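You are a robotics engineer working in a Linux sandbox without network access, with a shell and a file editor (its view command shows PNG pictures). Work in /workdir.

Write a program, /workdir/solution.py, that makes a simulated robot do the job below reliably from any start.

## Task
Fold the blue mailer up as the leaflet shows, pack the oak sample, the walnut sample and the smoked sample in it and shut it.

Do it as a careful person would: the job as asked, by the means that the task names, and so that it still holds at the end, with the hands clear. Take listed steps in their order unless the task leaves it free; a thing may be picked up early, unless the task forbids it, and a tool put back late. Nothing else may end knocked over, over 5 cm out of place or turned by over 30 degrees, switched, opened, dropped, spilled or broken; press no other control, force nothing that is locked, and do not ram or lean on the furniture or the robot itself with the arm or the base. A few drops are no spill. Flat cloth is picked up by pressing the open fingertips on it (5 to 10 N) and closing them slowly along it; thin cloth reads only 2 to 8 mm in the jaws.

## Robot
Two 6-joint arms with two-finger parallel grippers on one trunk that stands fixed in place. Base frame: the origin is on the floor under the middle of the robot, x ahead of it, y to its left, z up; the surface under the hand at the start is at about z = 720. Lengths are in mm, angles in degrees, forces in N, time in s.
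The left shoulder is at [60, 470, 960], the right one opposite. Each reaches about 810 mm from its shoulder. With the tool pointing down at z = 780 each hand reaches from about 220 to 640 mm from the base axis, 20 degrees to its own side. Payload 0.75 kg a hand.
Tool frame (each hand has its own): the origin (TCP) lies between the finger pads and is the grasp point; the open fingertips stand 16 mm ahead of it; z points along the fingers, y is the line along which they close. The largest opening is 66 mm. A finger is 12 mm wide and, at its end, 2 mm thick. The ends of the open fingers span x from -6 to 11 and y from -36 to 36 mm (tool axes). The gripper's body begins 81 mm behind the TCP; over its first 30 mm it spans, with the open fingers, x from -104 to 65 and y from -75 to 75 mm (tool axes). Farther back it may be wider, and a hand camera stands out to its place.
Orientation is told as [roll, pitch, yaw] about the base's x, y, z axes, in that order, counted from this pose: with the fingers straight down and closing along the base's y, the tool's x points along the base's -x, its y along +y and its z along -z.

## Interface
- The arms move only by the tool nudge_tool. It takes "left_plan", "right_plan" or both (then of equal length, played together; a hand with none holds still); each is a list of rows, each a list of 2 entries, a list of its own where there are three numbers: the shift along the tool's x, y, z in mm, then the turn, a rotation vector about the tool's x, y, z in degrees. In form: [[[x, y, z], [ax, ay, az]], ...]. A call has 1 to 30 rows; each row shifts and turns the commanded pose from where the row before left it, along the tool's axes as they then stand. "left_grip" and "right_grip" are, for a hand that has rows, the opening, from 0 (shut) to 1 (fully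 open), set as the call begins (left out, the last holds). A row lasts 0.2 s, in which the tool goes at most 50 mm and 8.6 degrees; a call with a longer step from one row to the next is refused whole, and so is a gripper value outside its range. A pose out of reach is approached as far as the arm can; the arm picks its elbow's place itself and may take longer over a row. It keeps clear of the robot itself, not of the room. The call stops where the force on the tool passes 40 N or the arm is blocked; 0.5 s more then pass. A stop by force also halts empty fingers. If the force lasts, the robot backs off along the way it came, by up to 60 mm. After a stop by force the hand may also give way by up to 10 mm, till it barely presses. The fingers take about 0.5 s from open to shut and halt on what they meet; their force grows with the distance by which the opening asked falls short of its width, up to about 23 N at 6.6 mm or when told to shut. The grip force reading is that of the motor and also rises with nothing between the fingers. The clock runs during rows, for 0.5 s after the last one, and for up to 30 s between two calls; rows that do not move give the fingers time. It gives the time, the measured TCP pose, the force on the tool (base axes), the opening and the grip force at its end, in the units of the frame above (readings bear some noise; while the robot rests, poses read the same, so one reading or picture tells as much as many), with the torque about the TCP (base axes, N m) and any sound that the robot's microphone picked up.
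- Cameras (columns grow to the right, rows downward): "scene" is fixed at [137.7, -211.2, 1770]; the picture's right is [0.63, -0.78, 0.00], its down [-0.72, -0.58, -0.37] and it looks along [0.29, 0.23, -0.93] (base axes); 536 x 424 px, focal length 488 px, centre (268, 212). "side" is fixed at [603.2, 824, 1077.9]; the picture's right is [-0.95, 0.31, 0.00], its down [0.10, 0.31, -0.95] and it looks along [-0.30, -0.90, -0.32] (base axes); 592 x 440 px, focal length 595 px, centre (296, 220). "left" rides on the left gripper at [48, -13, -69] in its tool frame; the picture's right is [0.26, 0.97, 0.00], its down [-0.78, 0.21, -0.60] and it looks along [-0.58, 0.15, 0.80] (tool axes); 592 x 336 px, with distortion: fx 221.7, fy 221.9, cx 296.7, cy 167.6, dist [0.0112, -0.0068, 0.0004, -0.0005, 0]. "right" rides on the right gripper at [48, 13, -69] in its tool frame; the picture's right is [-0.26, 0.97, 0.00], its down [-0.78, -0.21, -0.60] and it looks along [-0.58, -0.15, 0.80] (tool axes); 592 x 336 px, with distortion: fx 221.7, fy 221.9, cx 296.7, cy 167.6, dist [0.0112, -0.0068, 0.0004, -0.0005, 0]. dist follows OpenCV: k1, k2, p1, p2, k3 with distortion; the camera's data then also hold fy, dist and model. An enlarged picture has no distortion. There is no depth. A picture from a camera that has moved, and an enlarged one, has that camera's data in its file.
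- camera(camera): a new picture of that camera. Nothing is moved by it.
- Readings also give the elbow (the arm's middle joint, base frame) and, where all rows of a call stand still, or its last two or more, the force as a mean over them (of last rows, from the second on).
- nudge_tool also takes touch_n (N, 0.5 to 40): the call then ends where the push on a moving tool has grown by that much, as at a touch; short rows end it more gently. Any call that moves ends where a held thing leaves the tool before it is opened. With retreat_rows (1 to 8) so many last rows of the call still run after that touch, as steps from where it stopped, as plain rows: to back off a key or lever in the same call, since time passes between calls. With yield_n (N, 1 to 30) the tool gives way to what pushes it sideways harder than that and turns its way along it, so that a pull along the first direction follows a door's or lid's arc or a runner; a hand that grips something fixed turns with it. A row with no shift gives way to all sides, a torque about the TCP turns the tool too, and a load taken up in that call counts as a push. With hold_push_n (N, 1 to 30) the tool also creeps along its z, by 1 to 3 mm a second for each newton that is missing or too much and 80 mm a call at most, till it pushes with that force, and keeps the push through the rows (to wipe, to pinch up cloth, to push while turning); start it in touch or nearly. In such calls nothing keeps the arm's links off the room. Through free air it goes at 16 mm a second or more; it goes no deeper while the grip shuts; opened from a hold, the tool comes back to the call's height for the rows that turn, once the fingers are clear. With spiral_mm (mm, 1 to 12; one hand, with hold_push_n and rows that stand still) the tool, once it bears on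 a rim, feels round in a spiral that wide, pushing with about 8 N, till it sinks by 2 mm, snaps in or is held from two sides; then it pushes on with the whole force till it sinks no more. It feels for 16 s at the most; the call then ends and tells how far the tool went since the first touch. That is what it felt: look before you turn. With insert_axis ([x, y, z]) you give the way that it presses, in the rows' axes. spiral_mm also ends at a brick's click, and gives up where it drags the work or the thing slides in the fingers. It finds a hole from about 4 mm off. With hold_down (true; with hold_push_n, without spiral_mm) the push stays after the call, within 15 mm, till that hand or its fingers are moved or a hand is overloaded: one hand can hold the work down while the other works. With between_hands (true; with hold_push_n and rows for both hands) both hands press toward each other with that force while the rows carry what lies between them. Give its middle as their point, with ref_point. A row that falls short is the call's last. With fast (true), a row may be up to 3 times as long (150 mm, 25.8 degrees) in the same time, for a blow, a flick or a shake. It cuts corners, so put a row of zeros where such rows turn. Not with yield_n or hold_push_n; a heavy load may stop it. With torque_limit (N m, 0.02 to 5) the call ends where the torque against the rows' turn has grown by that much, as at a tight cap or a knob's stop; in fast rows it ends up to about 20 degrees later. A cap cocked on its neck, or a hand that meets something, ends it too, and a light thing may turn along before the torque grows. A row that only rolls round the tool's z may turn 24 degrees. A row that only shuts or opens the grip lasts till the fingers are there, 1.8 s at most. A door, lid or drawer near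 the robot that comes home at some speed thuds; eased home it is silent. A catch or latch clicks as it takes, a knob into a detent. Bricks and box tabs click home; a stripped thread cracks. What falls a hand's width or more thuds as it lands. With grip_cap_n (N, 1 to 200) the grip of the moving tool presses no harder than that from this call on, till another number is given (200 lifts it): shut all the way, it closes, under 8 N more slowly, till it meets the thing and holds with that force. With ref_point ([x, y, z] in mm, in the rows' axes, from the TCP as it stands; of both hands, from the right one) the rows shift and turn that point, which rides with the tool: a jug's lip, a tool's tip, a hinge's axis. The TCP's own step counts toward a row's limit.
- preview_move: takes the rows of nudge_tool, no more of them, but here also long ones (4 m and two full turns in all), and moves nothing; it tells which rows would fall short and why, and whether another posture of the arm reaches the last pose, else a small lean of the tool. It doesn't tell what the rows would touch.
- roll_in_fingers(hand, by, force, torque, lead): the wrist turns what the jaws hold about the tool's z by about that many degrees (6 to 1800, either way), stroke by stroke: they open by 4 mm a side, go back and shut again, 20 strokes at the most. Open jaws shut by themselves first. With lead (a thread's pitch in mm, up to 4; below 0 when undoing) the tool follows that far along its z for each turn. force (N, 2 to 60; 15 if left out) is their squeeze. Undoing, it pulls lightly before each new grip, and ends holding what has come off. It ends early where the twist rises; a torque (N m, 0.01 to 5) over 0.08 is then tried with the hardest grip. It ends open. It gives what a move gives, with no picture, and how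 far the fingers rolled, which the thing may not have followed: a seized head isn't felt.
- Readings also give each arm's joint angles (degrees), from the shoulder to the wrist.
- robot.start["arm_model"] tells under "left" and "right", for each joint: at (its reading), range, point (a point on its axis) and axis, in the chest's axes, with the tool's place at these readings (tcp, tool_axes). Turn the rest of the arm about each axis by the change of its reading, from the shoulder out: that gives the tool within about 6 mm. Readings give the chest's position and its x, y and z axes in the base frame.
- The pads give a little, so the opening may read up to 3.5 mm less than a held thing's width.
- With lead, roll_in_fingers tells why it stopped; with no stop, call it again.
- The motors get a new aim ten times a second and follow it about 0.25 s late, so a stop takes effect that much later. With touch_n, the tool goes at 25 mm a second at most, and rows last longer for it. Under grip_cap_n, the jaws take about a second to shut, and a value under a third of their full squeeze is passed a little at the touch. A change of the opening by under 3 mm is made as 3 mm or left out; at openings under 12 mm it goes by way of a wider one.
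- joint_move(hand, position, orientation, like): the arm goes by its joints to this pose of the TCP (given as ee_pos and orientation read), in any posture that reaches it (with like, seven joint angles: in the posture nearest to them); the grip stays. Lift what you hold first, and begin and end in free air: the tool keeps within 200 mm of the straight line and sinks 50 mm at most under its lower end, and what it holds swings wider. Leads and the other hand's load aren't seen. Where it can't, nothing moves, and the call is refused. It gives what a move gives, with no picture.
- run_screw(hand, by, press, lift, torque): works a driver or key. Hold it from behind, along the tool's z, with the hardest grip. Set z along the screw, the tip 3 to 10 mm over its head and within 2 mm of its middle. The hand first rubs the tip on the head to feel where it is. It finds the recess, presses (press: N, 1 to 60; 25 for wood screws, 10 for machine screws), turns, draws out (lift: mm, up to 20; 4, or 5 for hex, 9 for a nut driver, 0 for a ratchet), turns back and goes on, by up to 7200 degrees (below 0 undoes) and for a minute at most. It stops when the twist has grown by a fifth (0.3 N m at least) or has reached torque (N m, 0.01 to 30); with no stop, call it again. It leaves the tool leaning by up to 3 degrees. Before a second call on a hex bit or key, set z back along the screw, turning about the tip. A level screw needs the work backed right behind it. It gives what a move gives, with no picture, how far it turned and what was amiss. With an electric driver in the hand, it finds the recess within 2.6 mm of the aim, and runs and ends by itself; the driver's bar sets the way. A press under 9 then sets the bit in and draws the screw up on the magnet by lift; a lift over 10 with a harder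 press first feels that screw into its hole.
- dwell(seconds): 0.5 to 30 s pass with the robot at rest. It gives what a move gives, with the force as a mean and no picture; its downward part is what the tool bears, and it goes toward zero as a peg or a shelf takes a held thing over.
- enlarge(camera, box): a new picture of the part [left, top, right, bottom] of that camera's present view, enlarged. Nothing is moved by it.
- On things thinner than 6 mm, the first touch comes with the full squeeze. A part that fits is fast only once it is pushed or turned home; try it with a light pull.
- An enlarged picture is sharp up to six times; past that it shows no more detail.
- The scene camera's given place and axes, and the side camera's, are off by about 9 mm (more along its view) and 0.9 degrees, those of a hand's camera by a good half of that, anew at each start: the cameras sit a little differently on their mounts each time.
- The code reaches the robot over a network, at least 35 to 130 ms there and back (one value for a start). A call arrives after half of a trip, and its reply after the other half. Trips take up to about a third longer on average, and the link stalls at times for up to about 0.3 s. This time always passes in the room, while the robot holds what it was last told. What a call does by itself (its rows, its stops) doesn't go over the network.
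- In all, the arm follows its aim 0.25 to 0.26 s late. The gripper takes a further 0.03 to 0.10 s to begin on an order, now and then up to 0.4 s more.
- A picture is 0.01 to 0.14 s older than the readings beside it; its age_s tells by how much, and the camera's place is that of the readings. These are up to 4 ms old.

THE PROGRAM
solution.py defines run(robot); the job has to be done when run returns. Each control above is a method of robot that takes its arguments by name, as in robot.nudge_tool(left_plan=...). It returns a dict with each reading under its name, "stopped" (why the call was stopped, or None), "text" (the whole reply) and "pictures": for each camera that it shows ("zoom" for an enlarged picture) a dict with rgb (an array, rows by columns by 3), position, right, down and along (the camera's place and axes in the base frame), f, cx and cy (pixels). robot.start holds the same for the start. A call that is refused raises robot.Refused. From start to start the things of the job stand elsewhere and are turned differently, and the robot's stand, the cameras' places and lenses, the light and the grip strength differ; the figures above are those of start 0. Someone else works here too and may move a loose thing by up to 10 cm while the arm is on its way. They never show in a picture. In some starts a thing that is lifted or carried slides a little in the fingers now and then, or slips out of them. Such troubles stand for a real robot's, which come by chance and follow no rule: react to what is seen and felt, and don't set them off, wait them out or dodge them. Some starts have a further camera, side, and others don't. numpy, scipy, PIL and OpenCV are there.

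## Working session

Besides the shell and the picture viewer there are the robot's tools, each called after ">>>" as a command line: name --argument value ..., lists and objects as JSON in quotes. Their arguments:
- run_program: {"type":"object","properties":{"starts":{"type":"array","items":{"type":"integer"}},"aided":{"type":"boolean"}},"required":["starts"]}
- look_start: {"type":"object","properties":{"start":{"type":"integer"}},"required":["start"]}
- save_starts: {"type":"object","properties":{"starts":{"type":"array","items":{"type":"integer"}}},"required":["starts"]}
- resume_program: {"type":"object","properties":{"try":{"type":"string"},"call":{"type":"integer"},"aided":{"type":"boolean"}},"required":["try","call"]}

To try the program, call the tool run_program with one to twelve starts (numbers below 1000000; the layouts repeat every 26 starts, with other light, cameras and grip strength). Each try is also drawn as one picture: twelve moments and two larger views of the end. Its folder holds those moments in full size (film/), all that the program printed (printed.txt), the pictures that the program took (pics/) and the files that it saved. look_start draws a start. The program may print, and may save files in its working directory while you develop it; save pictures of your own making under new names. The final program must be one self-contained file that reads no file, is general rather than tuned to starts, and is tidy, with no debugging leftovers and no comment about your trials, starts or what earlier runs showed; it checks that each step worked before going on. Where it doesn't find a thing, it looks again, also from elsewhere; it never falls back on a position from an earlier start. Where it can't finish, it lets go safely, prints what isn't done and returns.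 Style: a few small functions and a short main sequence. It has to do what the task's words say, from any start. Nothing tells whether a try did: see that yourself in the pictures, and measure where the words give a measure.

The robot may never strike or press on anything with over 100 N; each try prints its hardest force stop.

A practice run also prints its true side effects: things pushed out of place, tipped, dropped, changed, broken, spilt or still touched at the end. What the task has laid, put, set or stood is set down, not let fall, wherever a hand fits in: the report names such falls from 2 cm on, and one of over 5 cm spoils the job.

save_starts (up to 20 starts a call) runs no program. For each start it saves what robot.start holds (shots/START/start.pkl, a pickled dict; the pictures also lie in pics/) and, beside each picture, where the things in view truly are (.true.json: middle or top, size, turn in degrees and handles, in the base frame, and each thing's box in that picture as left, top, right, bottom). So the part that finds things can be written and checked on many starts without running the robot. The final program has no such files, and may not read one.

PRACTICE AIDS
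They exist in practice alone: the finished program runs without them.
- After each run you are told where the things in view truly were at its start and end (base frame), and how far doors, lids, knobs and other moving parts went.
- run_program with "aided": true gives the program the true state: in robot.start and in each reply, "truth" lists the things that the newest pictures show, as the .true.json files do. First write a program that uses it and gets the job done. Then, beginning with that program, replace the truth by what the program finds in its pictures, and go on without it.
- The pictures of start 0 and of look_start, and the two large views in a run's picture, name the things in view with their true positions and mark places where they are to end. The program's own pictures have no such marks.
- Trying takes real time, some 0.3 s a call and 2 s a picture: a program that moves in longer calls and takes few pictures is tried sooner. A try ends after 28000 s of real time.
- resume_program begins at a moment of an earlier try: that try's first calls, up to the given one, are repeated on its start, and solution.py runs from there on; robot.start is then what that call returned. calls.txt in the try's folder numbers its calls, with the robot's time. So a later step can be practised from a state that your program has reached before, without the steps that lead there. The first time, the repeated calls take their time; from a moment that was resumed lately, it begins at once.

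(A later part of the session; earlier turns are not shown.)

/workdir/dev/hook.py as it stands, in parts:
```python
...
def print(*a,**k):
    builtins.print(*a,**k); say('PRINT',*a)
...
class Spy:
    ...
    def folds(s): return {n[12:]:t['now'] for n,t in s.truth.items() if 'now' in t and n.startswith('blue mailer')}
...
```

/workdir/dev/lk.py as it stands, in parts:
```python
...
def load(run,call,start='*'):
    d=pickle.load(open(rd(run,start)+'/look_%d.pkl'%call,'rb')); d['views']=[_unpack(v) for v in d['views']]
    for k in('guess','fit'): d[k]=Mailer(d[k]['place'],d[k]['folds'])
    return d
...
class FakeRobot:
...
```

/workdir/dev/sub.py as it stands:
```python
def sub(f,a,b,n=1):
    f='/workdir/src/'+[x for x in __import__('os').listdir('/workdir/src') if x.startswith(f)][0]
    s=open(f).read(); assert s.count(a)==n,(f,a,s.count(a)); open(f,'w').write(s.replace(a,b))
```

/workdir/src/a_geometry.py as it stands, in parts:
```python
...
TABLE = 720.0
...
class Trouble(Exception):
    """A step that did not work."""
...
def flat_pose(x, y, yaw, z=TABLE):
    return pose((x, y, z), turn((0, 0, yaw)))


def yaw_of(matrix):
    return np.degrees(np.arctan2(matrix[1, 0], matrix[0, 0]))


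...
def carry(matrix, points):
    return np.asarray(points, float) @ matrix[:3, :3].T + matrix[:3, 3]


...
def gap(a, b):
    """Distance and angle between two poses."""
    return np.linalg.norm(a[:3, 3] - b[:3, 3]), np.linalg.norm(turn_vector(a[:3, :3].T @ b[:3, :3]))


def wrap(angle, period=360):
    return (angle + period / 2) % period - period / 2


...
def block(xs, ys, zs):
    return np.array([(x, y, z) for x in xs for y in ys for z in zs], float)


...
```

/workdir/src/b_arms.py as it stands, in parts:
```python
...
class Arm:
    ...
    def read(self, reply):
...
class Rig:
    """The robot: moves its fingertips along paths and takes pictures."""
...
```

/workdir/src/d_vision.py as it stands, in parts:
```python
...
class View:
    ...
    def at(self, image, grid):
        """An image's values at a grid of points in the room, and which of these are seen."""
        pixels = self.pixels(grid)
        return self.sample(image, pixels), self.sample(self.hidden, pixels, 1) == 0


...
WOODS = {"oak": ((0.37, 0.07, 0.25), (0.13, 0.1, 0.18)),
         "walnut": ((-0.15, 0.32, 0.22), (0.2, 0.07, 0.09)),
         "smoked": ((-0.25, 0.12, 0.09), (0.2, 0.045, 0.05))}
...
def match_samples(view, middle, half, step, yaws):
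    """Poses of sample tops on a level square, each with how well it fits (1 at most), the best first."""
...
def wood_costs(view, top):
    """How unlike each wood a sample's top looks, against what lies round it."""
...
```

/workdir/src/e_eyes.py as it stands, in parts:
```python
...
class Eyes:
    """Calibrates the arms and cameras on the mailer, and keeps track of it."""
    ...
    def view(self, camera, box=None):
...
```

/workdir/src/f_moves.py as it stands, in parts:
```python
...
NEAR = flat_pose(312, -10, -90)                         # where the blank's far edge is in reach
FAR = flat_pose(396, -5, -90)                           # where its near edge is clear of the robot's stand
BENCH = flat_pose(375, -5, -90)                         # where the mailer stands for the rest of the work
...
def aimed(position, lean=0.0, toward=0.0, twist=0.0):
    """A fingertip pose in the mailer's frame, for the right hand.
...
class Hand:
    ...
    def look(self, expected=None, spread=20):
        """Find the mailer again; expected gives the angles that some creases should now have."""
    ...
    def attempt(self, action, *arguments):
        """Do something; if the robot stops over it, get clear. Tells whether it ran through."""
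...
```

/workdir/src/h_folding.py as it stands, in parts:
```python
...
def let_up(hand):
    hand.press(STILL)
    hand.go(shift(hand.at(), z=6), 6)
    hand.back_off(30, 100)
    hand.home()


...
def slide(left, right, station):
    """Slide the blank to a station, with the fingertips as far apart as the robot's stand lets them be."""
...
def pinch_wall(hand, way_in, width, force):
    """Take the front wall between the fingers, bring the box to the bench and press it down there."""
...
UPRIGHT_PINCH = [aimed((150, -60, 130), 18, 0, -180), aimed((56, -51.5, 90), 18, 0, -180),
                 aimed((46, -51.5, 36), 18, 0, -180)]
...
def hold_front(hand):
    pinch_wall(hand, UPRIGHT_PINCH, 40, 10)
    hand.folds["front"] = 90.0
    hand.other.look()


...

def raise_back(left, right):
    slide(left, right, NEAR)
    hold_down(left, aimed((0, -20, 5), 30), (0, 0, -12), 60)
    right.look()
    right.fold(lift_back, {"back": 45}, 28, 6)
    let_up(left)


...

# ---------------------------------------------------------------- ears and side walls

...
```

```bash
cd /workdir; cat dev/hook.py; cat dev/x.py; cat dev/build.sh; cat dev/sub.py; cat dev/lk.py; ls dev; ls runs | tail -20
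```

```text
# ---- dev hooks
import pickle, os, time, traceback, builtins, gzip
from PIL import Image as _Image
_out=open('log.txt','w'); _all=open('all.txt','w'); _n=[0]; _S={}
def say(*a):
    with np.printoptions(precision=1,suppress=True,linewidth=200): builtins.print(*a,file=_out,flush=True)
def print(*a,**k):
    builtins.print(*a,**k); say('PRINT',*a)
def _short(n): return ''.join(w[0] for w in n.split()) if ' ' in n else n
class Spy:
    def __init__(s,r): s._r=r; s.start=r.start; s.Refused=r.Refused; s.truth={}; s.when={}; s.calls=0; s.clock=0; s.fmax=0; s.note(r.start)
    def note(s,r):
        s.clock=r.get('clock',s.clock)
        if r.get('pictures') and r.get('truth') is not None:
            for t in r['truth']: s.truth[t['name']]=t; s.when[t['name']]=s.clock
    def __getattr__(s,k):
        def f(**kw):
            r=getattr(s._r,k)(**kw); s.calls+=1; s.note(r)
            if k not in('camera','enlarge') and 'eyes' in _S:
                fs=[f for f in traceback.extract_stack()[:-1] if f.name not in('send','take','move','travel','go','fly','sweep','press','grip','settle','_wait2','wait')]
                e=_S['eyes']; P=inverse(e.mailer.place); o='#%d t%.0f %s:%d'%(s.calls,s.clock,fs[-1].name,fs[-1].lineno)
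                for n,a in e.rig.arms.items():
                    a.read(r); t=(P@a.tip())[:3,3]; g=(P@a.aim())[:3,3]
                    o+=' | %s%s at%s err%s push%s F%s w%.1f'%(n[0].upper(),'*' if n+'_plan' in kw else ' ',t.round(0).astype(int).tolist(),(t-g).round(1).tolist(),(P[:3,:3]@a.push).round(0).astype(int).tolist(),(P[:3,:3]@a.force).round(0).astype(int).tolist(),a.width)
                builtins.print(o.replace(', ',','),file=_all,flush=True)
            t=[l for l in r.get('text','').split('\n') if l and not l.startswith(('stops so far','left_','right_','chest','clock','left joints','right joints'))]
            if t and k not in('camera','enlarge'): say('   #%d'%s.calls,*[x[:160] for x in t])
            return r
        return f
    def folds(s): return {n[12:]:t['now'] for n,t in s.truth.items() if 'now' in t and n.startswith('blue mailer')}
def overlay(view,mailer=None,reach=4):
    im=view.rgb.astype(np.uint8).copy()
    cs,_=cv2.findContours(view.hidden,cv2.RETR_LIST,cv2.CHAIN_APPROX_NONE); cv2.drawContours(im,cs,-1,(255,0,255),1)
    if mailer is not None:
        e=Edges(view,mailer,reach); P=view.pixels(e.points(mailer.frames()))
        for p,sh,fo in zip(P,e.shown,e.found):
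            if sh: cv2.circle(im,tuple(int(x) for x in p*16),14,(0,255,0) if fo else (255,0,0),-1,cv2.LINE_AA,4)
    return im
def keep(im,tag):
    _n[0]+=1; _Image.fromarray(im).save('v%03d_%s.jpg'%(_n[0],tag.replace(' ','_')),quality=90)
def snap(tag,half=170,cams=('side',),at=(0,0,50)):
    rig=_S['eyes'].rig; mailer=_S['eyes'].mailer
    for cam in cams:
        if cam in HANDS: keep(rig.picture(cam)['rgb'],tag); continue
        if cam not in _S['start']['pictures']: cam='scene'
        p=_S['start']['pictures'][cam]
        v=View(p,camera_pose(p)); P=carry(mailer.place,at); q=v.pixels(P); H,W=p['rgb'].shape[:2]
        h=min(half*p['f']/np.linalg.norm(P-p['position']),H/2); w=h*W/H; x=np.clip(q[0],w,W-w); y=np.clip(q[1],h,H-h)
        keep(rig.picture(cam,[x-w,y-h,x+w,y+h])['rgb'],'%d_%s'%(rig.robot.calls,tag))
    say('#%d snap'%rig.robot.calls,tag,_truth())
def _truth():
    spy=_S['spy']; t=spy.truth.get('blue mailer')
    if not t: return ''
    return 'T(%.0f,%.0f,%.1f tilt %.0f) '%(*t['centre'][:2],t['yaw'],t['tilt'])+' '.join('%s=%.0f'%(_short(n[12:]),x['now']) for n,x in sorted(spy.truth.items()) if 'now' in x and n.startswith('blue mailer') and abs(x['now'])>2 and spy.clock-spy.when[n]<1.5)
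def _pack(v): return dict(v.__dict__,rgb=v.rgb.astype(np.uint8),blue=None)
def _unpack(d):
    v=View.__new__(View); v.__dict__.update(d); v.rgb=v.rgb.astype(np.float32); v.blue=300*(v.rgb[...,2]-v.rgb[...,0])/(v.rgb[...,2]+v.rgb[...,0]+40); return v
def checkpoint(tag=''):
    e=_S['eyes']; spy=_S['spy']
    st=dict(arms={n:a.__dict__ for n,a in e.rig.arms.items()},eyes={k:v for k,v in e.__dict__.items() if k not in('rig','mailer','scene')},scene=_pack(e.scene),mailer=e.mailer.__dict__,calls=spy.calls,origin=_S['origin'],step=_S.get('step'))
    pickle.dump(st,open('ck_%d.pkl'%spy.calls,'wb'))
_follow=Eyes.follow
def _follow2(self,views,guess,loose,distance):
    spy=_S['spy']; t0=time.process_time(); ok=_follow(self,views,guess,loose,distance); dt=time.process_time()-t0; vs,m=_S['fit']
    pickle.dump(dict(views=[_pack(v) for v in views],guess=guess.__dict__,loose=loose,distance=distance,fit=m.__dict__,locked=set(self.locked),truth={n:t for n,t in spy.truth.items() if spy.clock-spy.when[n]<25},ok=ok),open('look_%d.pkl'%spy.calls,'wb'))
    views=vs; ims=[overlay(v,m) for v in (views[0],views[1])]; h=340; keep(np.hstack([cv2.resize(i,(i.shape[1]*h//i.shape[0],h),interpolation=cv2.INTER_AREA) for i in ims]),'%d_look'%spy.calls)
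    say('#%d t%.0f look %s E(%.0f,%.0f,%.1f)'%(spy.calls,spy.clock,'ok' if ok else 'FAIL',*m.place[:2,3],yaw_of(m.place)),' '.join('%s=%.0f'%(_short(n),a) for n,a in m.folds.items() if abs(a)>2),'| %d/%d %.1fs'%(*tally(views,m),dt),*['%s %d/%d'%(_short(n),*tally(views,m,hanging_on(n,loose))) for n in loose])
    if spy.truth: say('          ',_truth())
    if ok: checkpoint()
    return ok
Eyes.follow=_follow2
_fit=fit_mailer
def fit_mailer(*a,**k): _S['fit']=_fit(*a,**k); return _S['fit']
_attempt=Hand.attempt
def _attempt2(self,action,*a):
    say('#%d t%.0f %s %s'%(_S['spy'].calls,_S['spy'].clock,self.name,action.__name__),*[x for x in a if isinstance(x,(int,str))]); return _attempt(self,action,*a)
Hand.attempt=_attempt2
_wait=Hand.wait
def _wait2(self,seconds=5):
    _wait(self,seconds); say('      hold err',(self.at()-self.mirrored(inverse(self.eyes.mailer.place)@self.arm.aim()))[:3,3],'F',self.arm.force)
    if SNAP: snap('hold')
Hand.wait=_wait2
_fs=find_samples
def find_samples(views,woods):
    spy=_S['spy']; t0=time.process_time(); r=_fs(views,woods)
    pickle.dump(dict(views=[_pack(v) for v in views],woods=woods,truth=spy.truth),open('survey_%d.pkl'%spy.calls,'wb'))
    say('#%d samples %.1fs'%(spy.calls,time.process_time()-t0),*['%s(%.0f,%.0f,%.0f)'%(w,*t[:2,3],yaw_of(t)) for w,t in r.items()],'T',*['%s(%.0f,%.0f,%.0f)'%(w,*spy.truth[w+' sample']['centre'][:2],spy.truth[w+' sample']['yaw']) for w in WOODS if w+' sample' in spy.truth]); return r
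_ms=measure_sample
def measure_sample(view,top,distance):
    spy=_S['spy']; r=_ms(view,top,distance); im=overlay(view)
    if r is not None: cv2.polylines(im,[view.pixels(carry(r,[(-42,-20,0),(42,-20,0),(42,20,0),(-42,20,0)])).astype(np.int32)],True,(0,255,0),1)
    keep(im,'%d_sample'%spy.calls); pickle.dump(dict(view=_pack(view),top=top,distance=distance,truth=spy.truth),open('measure_%d.pkl'%spy.calls,'wb'))
    say('#%d measure'%spy.calls,None if r is None else np.r_[r[:3,3],yaw_of(r)],'guess',np.r_[top[:3,3],yaw_of(top)],*['T%s'%np.r_[t['centre'],t['yaw']].round(1).tolist() for n,t in spy.truth.items() if n.endswith('sample') and np.linalg.norm(t['centre']-top[:3,3])<35]); return r
_sight=Eyes.sight
def _sight2(self,name):
    ok=_sight(self,name); say('   #%d sight'%_S['spy'].calls,name,ok,*([self.calibrate(),self.rig.arms[name].offset] if not ok or sum(s[0]==name for s in self.sightings)==9 else [])) if not ok or sum(s[0]==name for s in self.sightings)==9 else 0; return ok
Eyes.sight=_sight2
_ff=Eyes.find_fingertips
def _ff2(self,name):
    m=self.rig.arms[name].mount; ok=_ff(self,name); say('   #%d tips'%_S['spy'].calls,name,ok,(self.rig.arms[name].mount-m)[:3,3]); return ok
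Eyes.find_fingertips=_ff2
def _stepper(name,f,k):
    def g(l,r):
        _S['step']=k; say('== #%d t%.0f real %.0f step %d %s'%(_S['spy'].calls,_S['spy'].clock,time.time()-_S['t0'],k,name)); checkpoint(); f(l,r)
    return g
STEPS=[(n,_stepper(n,f,k)) for k,(n,f) in enumerate(STEPS)]
SNAP=False; RESUME=None; FIRST=None; UPTO=None; NEXT=None
_run=run; _Eyes=Eyes
def run(robot):
    global Eyes,STEPS
    spy=_S['spy']=Spy(robot); _S['t0']=time.time(); first=0
    if RESUME:
        import glob
        d=glob.glob('/workdir/runs/%03d_start%s'%(RESUME[0],RESUME[2] if len(RESUME)>2 else '*'))[0]; st=pickle.load(open(d+'/ck_%d.pkl'%RESUME[1],'rb')); _S['origin']=st['origin']
        spy.start=pickle.load(open(glob.glob('/workdir/runs/*/start_%s.pkl'%st['origin'])[0],'rb')); spy.calls=st['calls']; first=st['step'] if NEXT is None else NEXT; _S['step']=st['step']
    else:
        _S['origin']='%d'%(time.time()*1000); pickle.dump(dict(robot.start),open('start_%s.pkl'%_S['origin'],'wb'))
    _S['start']=spy.start
    def make(rig):
        e=_S['eyes']=_Eyes(rig)
        if RESUME:
            for n,a in rig.arms.items(): a.__dict__.update(st['arms'][n])
            e.__dict__.update(st['eyes']); e.scene=_unpack(st['scene']); e.mailer=Mailer(st['mailer']['place'],st['mailer']['folds'])
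        return e
    Eyes=make; STEPS=([('dev',FIRST)] if FIRST else [])+STEPS[first:UPTO]
    try: _run(spy)
    except Exception: say(traceback.format_exc()); raise
    say('== end #%d t%.0f real %.0f'%(spy.calls,spy.clock,time.time()-_S['t0']))
UPTO=6
STEPS[1]=('skip',lambda l,r:None)
SNAP=True
#!/bin/bash
cd /workdir; cat src/*.py dev/hook.py "$@" > solution.py; python3 -m py_compile solution.py
def sub(f,a,b,n=1):
    f='/workdir/src/'+[x for x in __import__('os').listdir('/workdir/src') if x.startswith(f)][0]
    s=open(f).read(); assert s.count(a)==n,(f,a,s.count(a)); open(f,'w').write(s.replace(a,b))
# offline access to look dumps with the current src
import sys,glob,pickle,numpy as np,cv2,os,time
from PIL import Image
src=''.join(open(f).read() for f in sorted(glob.glob('/workdir/src/*.py')))
exec(compile(src,'src','exec'),globals())
np.set_printoptions(precision=1,suppress=True,linewidth=200)
def _unpack(d):
    v=View.__new__(View); v.__dict__.update(d); v.rgb=v.rgb.astype(np.float32); v.blue=300*(v.rgb[...,2]-v.rgb[...,0])/(v.rgb[...,2]+v.rgb[...,0]+40); return v
def rd(run,start='*'): return glob.glob('/workdir/runs/%03d_start%s'%(run,start))[0]
def load(run,call,start='*'):
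    d=pickle.load(open(rd(run,start)+'/look_%d.pkl'%call,'rb')); d['views']=[_unpack(v) for v in d['views']]
    for k in('guess','fit'): d[k]=Mailer(d[k]['place'],d[k]['folds'])
    return d
def overlay(view,mailer=None,reach=4,names=None):
    im=view.rgb.astype(np.uint8).copy()
    cs,_=cv2.findContours(view.hidden,cv2.RETR_LIST,cv2.CHAIN_APPROX_NONE); cv2.drawContours(im,cs,-1,(255,0,255),1)
    if mailer is not None:
        e=Edges(view,mailer,reach,names or PANELS); P=view.pixels(e.points(mailer.frames()))
        for p,sh,fo in zip(P,e.shown,e.found):
            if sh: cv2.circle(im,tuple(int(x) for x in p*16),14,(0,255,0) if fo else (255,0,0),-1,cv2.LINE_AA,4)
    return im
def mont(ims,cols=3,w=None,out='/workdir/dev/a.png',labels=None):
    w=w or ims[0].shape[1]; h=max(int(i.shape[0]*w/i.shape[1]) for i in ims); T=[]
    for k,i in enumerate(ims):
        t=np.zeros((h,w,3),np.uint8); r=cv2.resize(i,(w,int(i.shape[0]*w/i.shape[1])),interpolation=cv2.INTER_AREA); t[:len(r)]=r
        cv2.putText(t,str(labels[k] if labels else k),(4,18),0,.55,(255,0,0),2); T.append(t)
    while len(T)%cols: T.append(T[0]*0)
    Image.fromarray(np.vstack([np.hstack(T[i:i+cols]) for i in range(0,len(T),cols)])).save(out)
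def short(n): return ''.join(w[0] for w in n.split()) if ' ' in n else n
def fmt(m): return '(%.0f,%.0f,%.1f) '%(*m.place[:2,3],yaw_of(m.place))+' '.join('%s=%.0f'%(short(n),a) for n,a in m.folds.items() if abs(a)>2)
class FakeRobot:
    class Refused(Exception): pass
def restore(run,start,call):
    st=pickle.load(open(rd(run,start)+'/ck_%d.pkl'%call,'rb')); r=FakeRobot(); r.start=pickle.load(open(glob.glob('/workdir/runs/*/start_%s.pkl'%st['origin'])[0],'rb'))
    e=Eyes(Rig(r))
    for n,a in e.rig.arms.items(): a.__dict__.update(st['arms'][n])
    e.__dict__.update(st['eyes']); e.scene=_unpack(st['scene']); e.mailer=Mailer(st['mailer']['place'],st['mailer']['folds'])
    l,r=Hand('left',e),Hand('right',e); l.other,r.other=r,l
    return l,r
R.pkl
a.png
an.py
b.png
base.py
build.sh
dry.py
geo.py
hook.py
kin.py
lay.py
lk.py
log.sh
m0.png
m1.png
m2.png
mont.py
old
pnp.py
reach.py
rect.py
s1.py
s2.py
show.py
src_old
sub.py
sumwalls.sh
t1.py
t2.py
t3.py
tq.py
tq2.py
x.py
052_start31
053_start26
053_start27
053_start28
053_start30
053_start32
053_start33
053_start34
053_start35
053_start36
053_start40
053_start55
053_start68
054_start27
054_start33
054_start55
056_start27
056_start33
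056_start34
056_start55
```

```bash
cd /workdir && cat > dev/s1.py <<'EOF'
exec(open('/workdir/dev/sub.py').read())
s=open('/workdir/src/h_folding.py').read()
a=s.index('def raise_back(left, right):'); b=s.index('# ---------------------------------------------------------------- ears and side walls')
new='''def fold_wall(left, right, station, hold, action, expected, least):
    """Work on a wall with the right hand, while the left holds the blank down, till the wall rests folded."""
    wall = next(iter(expected))
    for failures in range(6):
        slide(left, right, station)
        if left.attempt(hold_down, *hold):
            right.look()
            right.attempt(action, failures)
            let_up(left)
        right.look(expected)
        if right.folds[wall] >= least:
            return
    raise Trouble(f"the {wall} wall rests at {right.folds[wall]:.0f} degrees")


def raise_back(left, right):
    fold_wall(left, right, NEAR, (aimed((0, -20, 5), 30), (0, 0, -12), 60), lift_back, {"back": 45}, 28)


def raise_front(left, right):
    fold_wall(left, right, FAR, (aimed((-8, 26, 5.5), 40), (0, -4, -16), 36), lift_front, {"front": 58}, 40)


def crease_walls(left, right):
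    fold_wall(left, right, FAR, (aimed((180, 8, 5), 35), (0, -2, -15), 60), crease_front,
              {"front": 90, "left front ear": -25, "right front ear": -25}, 83)
    fold_wall(left, right, BENCH, (aimed((185, 0, 5), 30), (0, 0, -14), 60), crease_back,
              {"back": 88, "front": 82, "left back ear": -25, "right back ear": -25}, 83)


'''
open('/workdir/src/h_folding.py','w').write(s[:a]+new+s[b:])
sub('h','pinch_wall(hand, UPRIGHT_PINCH, 40, 10)','pinch_wall(hand, UPRIGHT_PINCH, 62, 10)')
EOF
python3 dev/s1.py; cat dev/t3.py; ls shots | tr '\n' ' '; ls shots/34 shots/34/pics; ls runs/053_start34 | head -50
```

```text
# find_blank on the start pictures of all shots
exec(open('/workdir/dev/lk.py').read())
import json
from multiprocessing import Pool
def one(k):
    r=FakeRobot(); r.start=pickle.load(open('/workdir/shots/%d/start.pkl'%k,'rb')); e=Eyes(Rig(r)); e.rig.picture=lambda c,b=None:r.start['pictures'][c]
    T={t['name']:t for f in glob.glob('/workdir/shots/%d/pics/*.true.json'%k) for t in (lambda d:d if isinstance(d,list) else d['things'])(json.load(open(f)))}
    v=e.find_blank(); m=T['blue mailer']; v2=e.view('scene'); a,b=tally([v2],e.mailer,within=5)
    g=level_grid((400,0,TABLE),350,5); cast=[]
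    for c in ('scene','left','right'):
        w=e.view(c); x,s=w.at(w.blue,g); y,_=w.at(w.rgb,g); cast.append('%4d/%3d L%3d'%(np.percentile(x[s],30),np.percentile(x[s],99),np.median(y[s])))
    return '%3d %5s %3d/%3d err(%3.0f,%3.0f,%4.1f) '%(k,v is not None,a,b,*(e.mailer.place[:2,3]-m['centre'][:2]),wrap(yaw_of(e.mailer.place)-m['yaw']))+' | '.join(cast)
ks=[int(a) for a in sys.argv[1:]] or sorted(int(d.split('/')[-1]) for d in glob.glob('/workdir/shots/*'))
print('\n'.join(Pool(2).map(one,ks)))
0 1 10 100 101 102 103 104 105 106 107 108 109 11 110 111 112 113 114 115 116 117 118 12 13 14 15 16 17 18 19 2 20 21 22 23 24 25 3 34 4 5 6 7 8 9 shots/34:
pics
start.pkl

shots/34/pics:
000_left.json
000_left.png
000_left.true.json
000_right.json
000_right.png
000_right.true.json
000_scene.json
000_scene.png
000_scene.true.json
000_side.json
000_side.png
000_side.true.json
calls.txt
ck_0.pkl
film
film.png
log.txt
pics
printed.txt
solution.py
start_1798345115243.pkl
```

```bash
cd /workdir && cat > dev/t4.py <<'EOF'
# wood colours on the start pictures of all shots
exec(open('/workdir/dev/lk.py').read())
import json
from multiprocessing import Pool
def feats(view,top):
    wood, around = (np.log(np.median(view.at(view.rgb, carry(top, points)[None])[0][0], axis=0) + 5) for points in (
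        block(range(-34, -5, 4), range(-12, 13, 4), (0,)), block(range(-60, 61, 6), (-36, 36), (0,))))
    r,g,b=wood-around; return np.array([g,r-g,g-b]),np.exp(around)
def one(k):
    r=FakeRobot(); r.start=pickle.load(open('/workdir/shots/%d/start.pkl'%k,'rb')); e=Eyes(Rig(r)); e.rig.picture=lambda c,b=None:r.start['pictures'][c]
    T={t['name']:t for f in glob.glob('/workdir/shots/%d/pics/*.true.json'%k) for t in (lambda d:d if isinstance(d,list) else d['things'])(json.load(open(f)))}
    out=[]
    for c in ('scene','left','right'):
        v=e.view(c)
        for w in WOODS:
            if w+' sample' not in T: continue
            t=T[w+' sample']; top=flat_pose(*t['centre'][:2],t['yaw'],TABLE+16)
            m=[x for x in match_samples(v,top[:3,3],40 if c=='scene' else 45,2.5,np.arange(0,360,7.5)) if x[0]>0.5 and abs(wrap(yaw_of(x[1])-t['yaw'],180))<12 and gap(x[1],top)[0]<(28 if c=='scene' else 30)]
            if m:
                f,ar=feats(v,m[0][1]); out.append((k,c,w,m[0][0],f,wood_costs(v,m[0][1]),ar))
    return out
ks=[int(a) for a in sys.argv[1:]] or sorted(int(d.split('/')[-1]) for d in glob.glob('/workdir/shots/*'))
R=sum(Pool(2).map(one,ks),[]); pickle.dump(R,open('/workdir/dev/W.pkl','wb'))
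np.set_printoptions(precision=2)
for w in WOODS:
    for c in ('scene','hand'):
        F=np.array([r[4] for r in R if r[2]==w and (r[1]=='scene')==(c=='scene')]); print(w,c,len(F),F.mean(0),F.std(0),F.min(0),F.max(0))
for k,c,w,s,f,cost,ar in R:
    i=list(WOODS).index(w)
    if cost.argmin()!=i or cost[i]-25*(s-0.5)>3: print(k,c,w,'%.2f'%s,f,cost,ar.round())
EOF
time python3 dev/t4.py
```

```text
oak scene 17 [0.41 0.11 0.32] [0.08 0.1  0.1 ] [ 0.24 -0.13  0.05] [0.59 0.25 0.44]
oak hand 38 [0.37 0.07 0.26] [0.09 0.09 0.13] [ 0.08 -0.1  -0.09] [0.63 0.23 0.44]
walnut scene 22 [-0.24  0.33  0.23] [0.09 0.05 0.05] [-0.37  0.23  0.12] [-0.03  0.43  0.35]
walnut hand 31 [-0.2   0.32  0.23] [0.14 0.07 0.06] [-0.44  0.2   0.11] [0.19 0.43 0.38]
smoked scene 13 [-0.28  0.11  0.08] [0.1  0.02 0.02] [-0.41  0.08  0.06] [-0.06  0.15  0.14]
smoked hand 21 [-0.33  0.12  0.1 ] [0.11 0.02 0.02] [-0.51  0.08  0.07] [-0.1   0.17  0.13]
101 left walnut 0.66 [-0.06  0.2   0.11] [6.6  2.36 2.04] [166. 158. 157.]
real	0m10.514s
user	0m19.265s
sys	0m0.311s
```

```bash
cd /workdir && echo "SNAP=True" > dev/x.py && dev/build.sh dev/x.py && timeout 500 python3 dev/dry.py 11 2 6 2>&1 | tail -15
```

```text
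close_side>latch_side[hand.go([astride(45, 30, 62), astride(40, ] card 6 left cam/left wing
close_side>roll_side[hand.go([rolled(angle) for angle in (15, 3] card 5 right cam/right wing
close_side>roll_side[hand.go([rolled(90), astride(43, 48, 60, 8] card 5 right cam/right wing
close_side>latch_side[hand.go(astride(90 - width, height, width)] card 5 right cam/right wing
close_side>latch_side[hand.go(astride(64, depth, 26), 4, (0, 0, ] card 5 right cam/right wing
close_side>latch_side[hand.press(STILL)] card 5 right cam/right wing
close_side>latch_side[hand.go(astride(85, depth, 0), 3, width=0)] card 5 right cam/right wing
grip>grip[self.send({name: [np.eye(4)] * rows for na] card 5 right cam/right wing
close_side>latch_side[hand.go(astride(85, 4, 0), 1, (0, 0, -8))] card 4 right cam/right wing
close_side>latch_side[hand.press(STILL)] card 4 right cam/right wing
grip>grip[self.send({name: [np.eye(4)] * rows for na] card 4 right cam/right wing
close_side>latch_side[hand.go(astride(52, 14, 62), 8, width=62)] card 4 right cam/right wing
close_side>latch_side[hand.go([astride(45, 30, 62), astride(40, ] card 5 right cam/right wing
close_side>latch_side[hand.go(astride(190, 120, 62), 30)] card 6 right cam/tuck
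end 660s 241
```

>>> run_program --starts '[37,39,41,43,44,45,46,47,48,49,50,51]' --aided true

```text
start 37: the program ran to its end; ended at 1618 s after 768 calls; force stops 0; side effects: none; picture: runs/057_start37/film.png
truly, at the start (base frame, mm): blue mailer middle [345.0, -39.0, 721.0], turned -56.0 degrees; oak sample middle [357.0, 248.0, 728.0], turned -143.0 degrees; blue mailer inside top [348.0, -37.0, 723.0], turned -56.0 degrees; walnut sample middle [561.0, 247.0, 728.0], turned 57.0 degrees; smoked sample middle [527.0, -267.0, 728.0], turned -99.0 degrees; six-sided core middle [458.0, 485.0, 798.0], turned -90.0 degrees; blue mailer left lid wing middle [425.0, 134.0, 721.0], turned to 0.0 degrees (shut 90.0, open 0.0); blue mailer front wall middle [277.0, -84.0, 721.0], turned to 0.0 degrees (shut 90.0, open 0.0); blue mailer right front ear middle [337.0, -173.0, 721.0], turned to -0.0 degrees (shut 90.0, open 0.0); blue mailer right outer wall middle [411.0, -138.0, 721.0], turned to -0.0 degrees (shut 90.0, open 0.0); steel collar middle [373.0, 420.0, 725.0], turned 180.0 degrees; blue mailer right wall top middle [429.0, -166.0, 721.0], turned to -0.0 degrees (shut 90.0, open 0.0); blue mailer back wall middle [413.0, 7.0, 721.0], turned to -0.0 degrees (shut 90.0, open 0.0); blue mailer right back ear middle [471.0, -84.0, 721.0], turned to 0.0 degrees (shut 90.0, open 0.0); blue mailer left back ear middle [352.0, 95.0, 721.0], turned to 0.0 degrees (shut 90.0, open 0.0); blue mailer right inner wall middle [448.0, -194.0, 721.0], turned to -0.0 degrees (shut 90.0, open 0.0)
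truly, at the end (base frame, mm): blue mailer middle [381.0, 0.0, 721.0], turned -89.0 degrees; oak sample middle [384.0, 31.0, 731.0], turned 180.0 degrees; blue mailer inside top [385.0, 0.0, 723.0], turned -89.0 degrees; walnut sample middle [384.0, -22.0, 731.0], turned 2.0 degrees; smoked sample middle [386.0, 2.0, 747.0], turned 2.0 degrees; blue mailer left wall top middle [379.0, 85.0, 783.0], turned to 85.0 degrees (shut 90.0, open 0.0); blue mailer right wall top middle [383.0, -85.0, 783.0], turned to 81.4 degrees (shut 90.0, open 0.0); blue mailer left outer wall middle [379.0, 89.0, 752.0], turned to 89.6 degrees (shut 90.0, open 0.0); blue mailer left front ear middle [350.0, 85.0, 751.0], turned to 89.4 degrees (shut 90.0, open 0.0); blue mailer left inner wall middle [379.0, 82.0, 753.0], turned to 94.3 degrees (shut 90.0, open 0.0); blue mailer left lid wing middle [381.0, 77.0, 758.0], turned to 90.5 degrees (shut 90.0, open 0.0); blue mailer right outer wall middle [383.0, -88.0, 752.0], turned to 89.6 degrees (shut 90.0, open 0.0); blue mailer right front ear middle [354.0, -86.0, 751.0], turned to 89.4 degrees (shut 90.0, open 0.0); blue mailer left back ear middle [408.0, 86.0, 750.0], turned to 89.5 degrees (shut 90.0, open 0.0); blue mailer right inner wall middle [383.0, -81.0, 754.0], turned to 97.9 degrees (shut 90.0, open 0.0); steel collar middle [373.0, 420.0, 725.0], turned 180.0 degrees
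truly, parts that move: blue mailer left lid wing turns from 90 (shut) to 0 (open) degrees: 0 at the start, 0 to 155.2 on the way, 90.5 at the end; blue mailer front wall turns from 90 (shut) to 0 (open) degrees: 0 at the start, 0 to 150.3 on the way, 89.3 at the end; blue mailer right front ear turns from 90 (shut) to 0 (open) degrees: -0 at the start, -34.2 to 143.2 on the way, 89.4 at the end; blue mailer right outer wall turns from 90 (shut) to 0 (open) degrees: -0 at the start, -0 to 90.4 on the way, 89.6 at the end; blue mailer right wall top turns from 90 (shut) to 0 (open) degrees: -0 at the start, -0.1 to 98.4 on the way, 81.4 at the end; blue mailer back wall turns from 90 (shut) to 0 (open) degrees: -0 at the start, -0 to 149.7 on the way, 91.1 at the end; blue mailer right back ear turns from 90 (shut) to 0 (open) degrees: 0 at the start, -33.7 to 146.8 on the way, 89.4 at the end; blue mailer left back ear turns from 90 (shut) to 0 (open) degrees: 0 at the start, -33.7 to 152.5 on the way, 89.5 at the end
The mailer is folded, packed and shut.

start 39: the program ran to its end; ended at 1623 s after 764 calls; force stops 0; side effects: none; picture: runs/057_start39/film.png
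truly, at the start (base frame, mm): blue mailer middle [327.0, 71.0, 721.0], turned -111.0 degrees; oak sample middle [397.0, 394.0, 728.0], turned 160.0 degrees; blue mailer inside top [331.0, 70.0, 723.0], turned -111.0 degrees; walnut sample middle [563.0, 301.0, 728.0], turned 3.0 degrees; smoked sample middle [548.0, -168.0, 728.0], turned 78.0 degrees; blue mailer left inner wall middle [393.0, 245.0, 721.0], turned to -0.0 degrees (shut 90.0, open 0.0); blue mailer left wall top middle [381.0, 214.0, 721.0], turned to -0.0 degrees (shut 90.0, open 0.0); blue mailer right outer wall middle [285.0, -40.0, 721.0], turned to -0.0 degrees (shut 90.0, open 0.0); blue mailer left front ear middle [290.0, 200.0, 721.0], turned to -0.0 degrees (shut 90.0, open 0.0); blue mailer right wall top middle [273.0, -72.0, 721.0], turned to -0.0 degrees (shut 90.0, open 0.0); blue mailer left outer wall middle [369.0, 182.0, 721.0], turned to -0.0 degrees (shut 90.0, open 0.0); blue mailer right front ear middle [214.0, -1.0, 721.0], turned to -0.0 degrees (shut 90.0, open 0.0); blue mailer right inner wall middle [261.0, -103.0, 721.0], turned to -0.0 degrees (shut 90.0, open 0.0); blue mailer right back ear middle [364.0, -58.0, 721.0], turned to 0.0 degrees (shut 90.0, open 0.0); brass wing nut middle [348.0, 518.0, 730.0], turned -20.0 degrees; blue mailer front wall middle [251.0, 100.0, 721.0], turned to 0.0 degrees (shut 90.0, open 0.0)
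truly, at the end (base frame, mm): blue mailer middle [368.0, 65.0, 721.0], turned -135.0 degrees; oak sample middle [381.0, 81.0, 731.0], turned -47.0 degrees; blue mailer inside top [371.0, 62.0, 723.0], turned -135.0 degrees; walnut sample middle [337.0, 41.0, 731.0], turned -45.0 degrees; smoked sample middle [357.0, 57.0, 747.0], turned -45.0 degrees; blue mailer left wall top middle [429.0, 125.0, 782.0], turned to 94.7 degrees (shut 90.0, open 0.0); blue mailer left front ear middle [408.0, 146.0, 751.0], turned to 89.4 degrees (shut 90.0, open 0.0); blue mailer left lid wing middle [424.0, 119.0, 758.0], turned to 89.0 degrees (shut 90.0, open 0.0); blue mailer left outer wall middle [431.0, 127.0, 752.0], turned to 89.6 degrees (shut 90.0, open 0.0); blue mailer left inner wall middle [426.0, 122.0, 752.0], turned to 84.6 degrees (shut 90.0, open 0.0); blue mailer front wall middle [332.0, 102.0, 752.0], turned to 89.3 degrees (shut 90.0, open 0.0); blue mailer tuck flap middle [334.0, 100.0, 752.0], turned to 88.5 degrees (shut 90.0, open 0.0); blue mailer lid middle [368.0, 65.0, 781.0], turned to 91.1 degrees (shut 90.0, open 0.0); blue mailer left back ear middle [449.0, 105.0, 750.0], turned to 89.5 degrees (shut 90.0, open 0.0); blue mailer right wall top middle [307.0, 5.0, 783.0], turned to 81.0 degrees (shut 90.0, open 0.0); blue mailer right back ear middle [327.0, -15.0, 750.0], turned to 89.5 degrees (shut 90.0, open 0.0)
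truly, parts that move: blue mailer left inner wall turns from 90 (shut) to 0 (open) degrees: -0 at the start, -0 to 106.5 on the way, 84.6 at the end; blue mailer left wall top turns from 90 (shut) to 0 (open) degrees: -0 at the start, -0.8 to 98 on the way, 94.7 at the end; blue mailer right outer wall turns from 90 (shut) to 0 (open) degrees: -0 at the start, -0 to 90.4 on the way, 89.6 at the end; blue mailer left front ear turns from 90 (shut) to 0 (open) degrees: -0 at the start, -28.3 to 150.9 on the way, 89.4 at the end; blue mailer right wall top turns from 90 (shut) to 0 (open) degrees: -0 at the start, -0.2 to 98.4 on the way, 81 at the end; blue mailer left outer wall turns from 90 (shut) to 0 (open) degrees: -0 at the start, -0.6 to 90.4 on the way, 89.6 at the end; blue mailer right front ear turns from 90 (shut) to 0 (open) degrees: -0 at the start, -28.3 to 158.7 on the way, 89.5 at the end; blue mailer right inner wall turns from 90 (shut) to 0 (open) degrees: -0 at the start, -0 to 109.1 on the way, 98.5 at the end
The mailer is folded, packed and shut.

start 41: the program ran to its end; ended at 1591 s after 751 calls; force stops 0; side effects: none; picture: runs/057_start41/film.png
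truly, at the start (base frame, mm): blue mailer middle [344.0, -68.0, 721.0], turned -109.0 degrees; oak sample middle [360.0, 198.0, 728.0], turned 173.0 degrees; blue mailer inside top [348.0, -69.0, 723.0], turned -109.0 degrees; walnut sample middle [504.0, 271.0, 728.0], turned 17.0 degrees; smoked sample middle [407.0, -321.0, 728.0], turned -108.0 degrees; blue mailer right back ear middle [385.0, -196.0, 721.0], turned to 0.0 degrees (shut 90.0, open 0.0); blue mailer back wall middle [422.0, -95.0, 721.0], turned to -0.0 degrees (shut 90.0, open 0.0); blue mailer right outer wall middle [305.0, -180.0, 721.0], turned to -0.0 degrees (shut 90.0, open 0.0); blue mailer right lid wing middle [465.0, -215.0, 721.0], turned to 0.0 degrees (shut 90.0, open 0.0); blue mailer right wall top middle [294.0, -212.0, 721.0], turned to -0.0 degrees (shut 90.0, open 0.0); blue mailer lid middle [497.0, -121.0, 721.0], turned to -0.0 degrees (shut 90.0, open 0.0); blue mailer right inner wall middle [283.0, -243.0, 721.0], turned to -0.0 degrees (shut 90.0, open 0.0); blue mailer right front ear middle [232.0, -143.0, 721.0], turned to -0.0 degrees (shut 90.0, open 0.0); blue mailer left front ear middle [303.0, 60.0, 721.0], turned to -0.0 degrees (shut 90.0, open 0.0); blue mailer left wall top middle [394.0, 77.0, 721.0], turned to -0.0 degrees (shut 90.0, open 0.0); blue mailer front wall middle [267.0, -41.0, 721.0], turned to 0.0 degrees (shut 90.0, open 0.0)
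truly, at the end (base frame, mm): blue mailer middle [368.0, 73.0, 721.0], turned -131.0 degrees; oak sample middle [378.0, 88.0, 731.0], turned 132.0 degrees; blue mailer inside top [371.0, 71.0, 723.0], turned -131.0 degrees; walnut sample middle [340.0, 48.0, 731.0], turned -41.0 degrees; smoked sample middle [358.0, 67.0, 747.0], turned -39.0 degrees; blue mailer left wall top middle [425.0, 137.0, 782.0], turned to 94.9 degrees (shut 90.0, open 0.0); blue mailer left front ear middle [403.0, 156.0, 751.0], turned to 89.4 degrees (shut 90.0, open 0.0); blue mailer left lid wing middle [420.0, 129.0, 758.0], turned to 92.9 degrees (shut 90.0, open 0.0); blue mailer left outer wall middle [427.0, 140.0, 752.0], turned to 89.6 degrees (shut 90.0, open 0.0); blue mailer left inner wall middle [422.0, 134.0, 752.0], turned to 84.4 degrees (shut 90.0, open 0.0); blue mailer front wall middle [329.0, 107.0, 752.0], turned to 89.3 degrees (shut 90.0, open 0.0); blue mailer tuck flap middle [332.0, 105.0, 751.0], turned to 88.2 degrees (shut 90.0, open 0.0); blue mailer lid middle [369.0, 73.0, 780.0], turned to 91.4 degrees (shut 90.0, open 0.0); blue mailer left back ear middle [446.0, 118.0, 750.0], turned to 89.5 degrees (shut 90.0, open 0.0); blue mailer right wall top middle [312.0, 9.0, 783.0], turned to 81.6 degrees (shut 90.0, open 0.0); blue mailer right back ear middle [334.0, -10.0, 750.0], turned to 89.5 degrees (shut 90.0, open 0.0)
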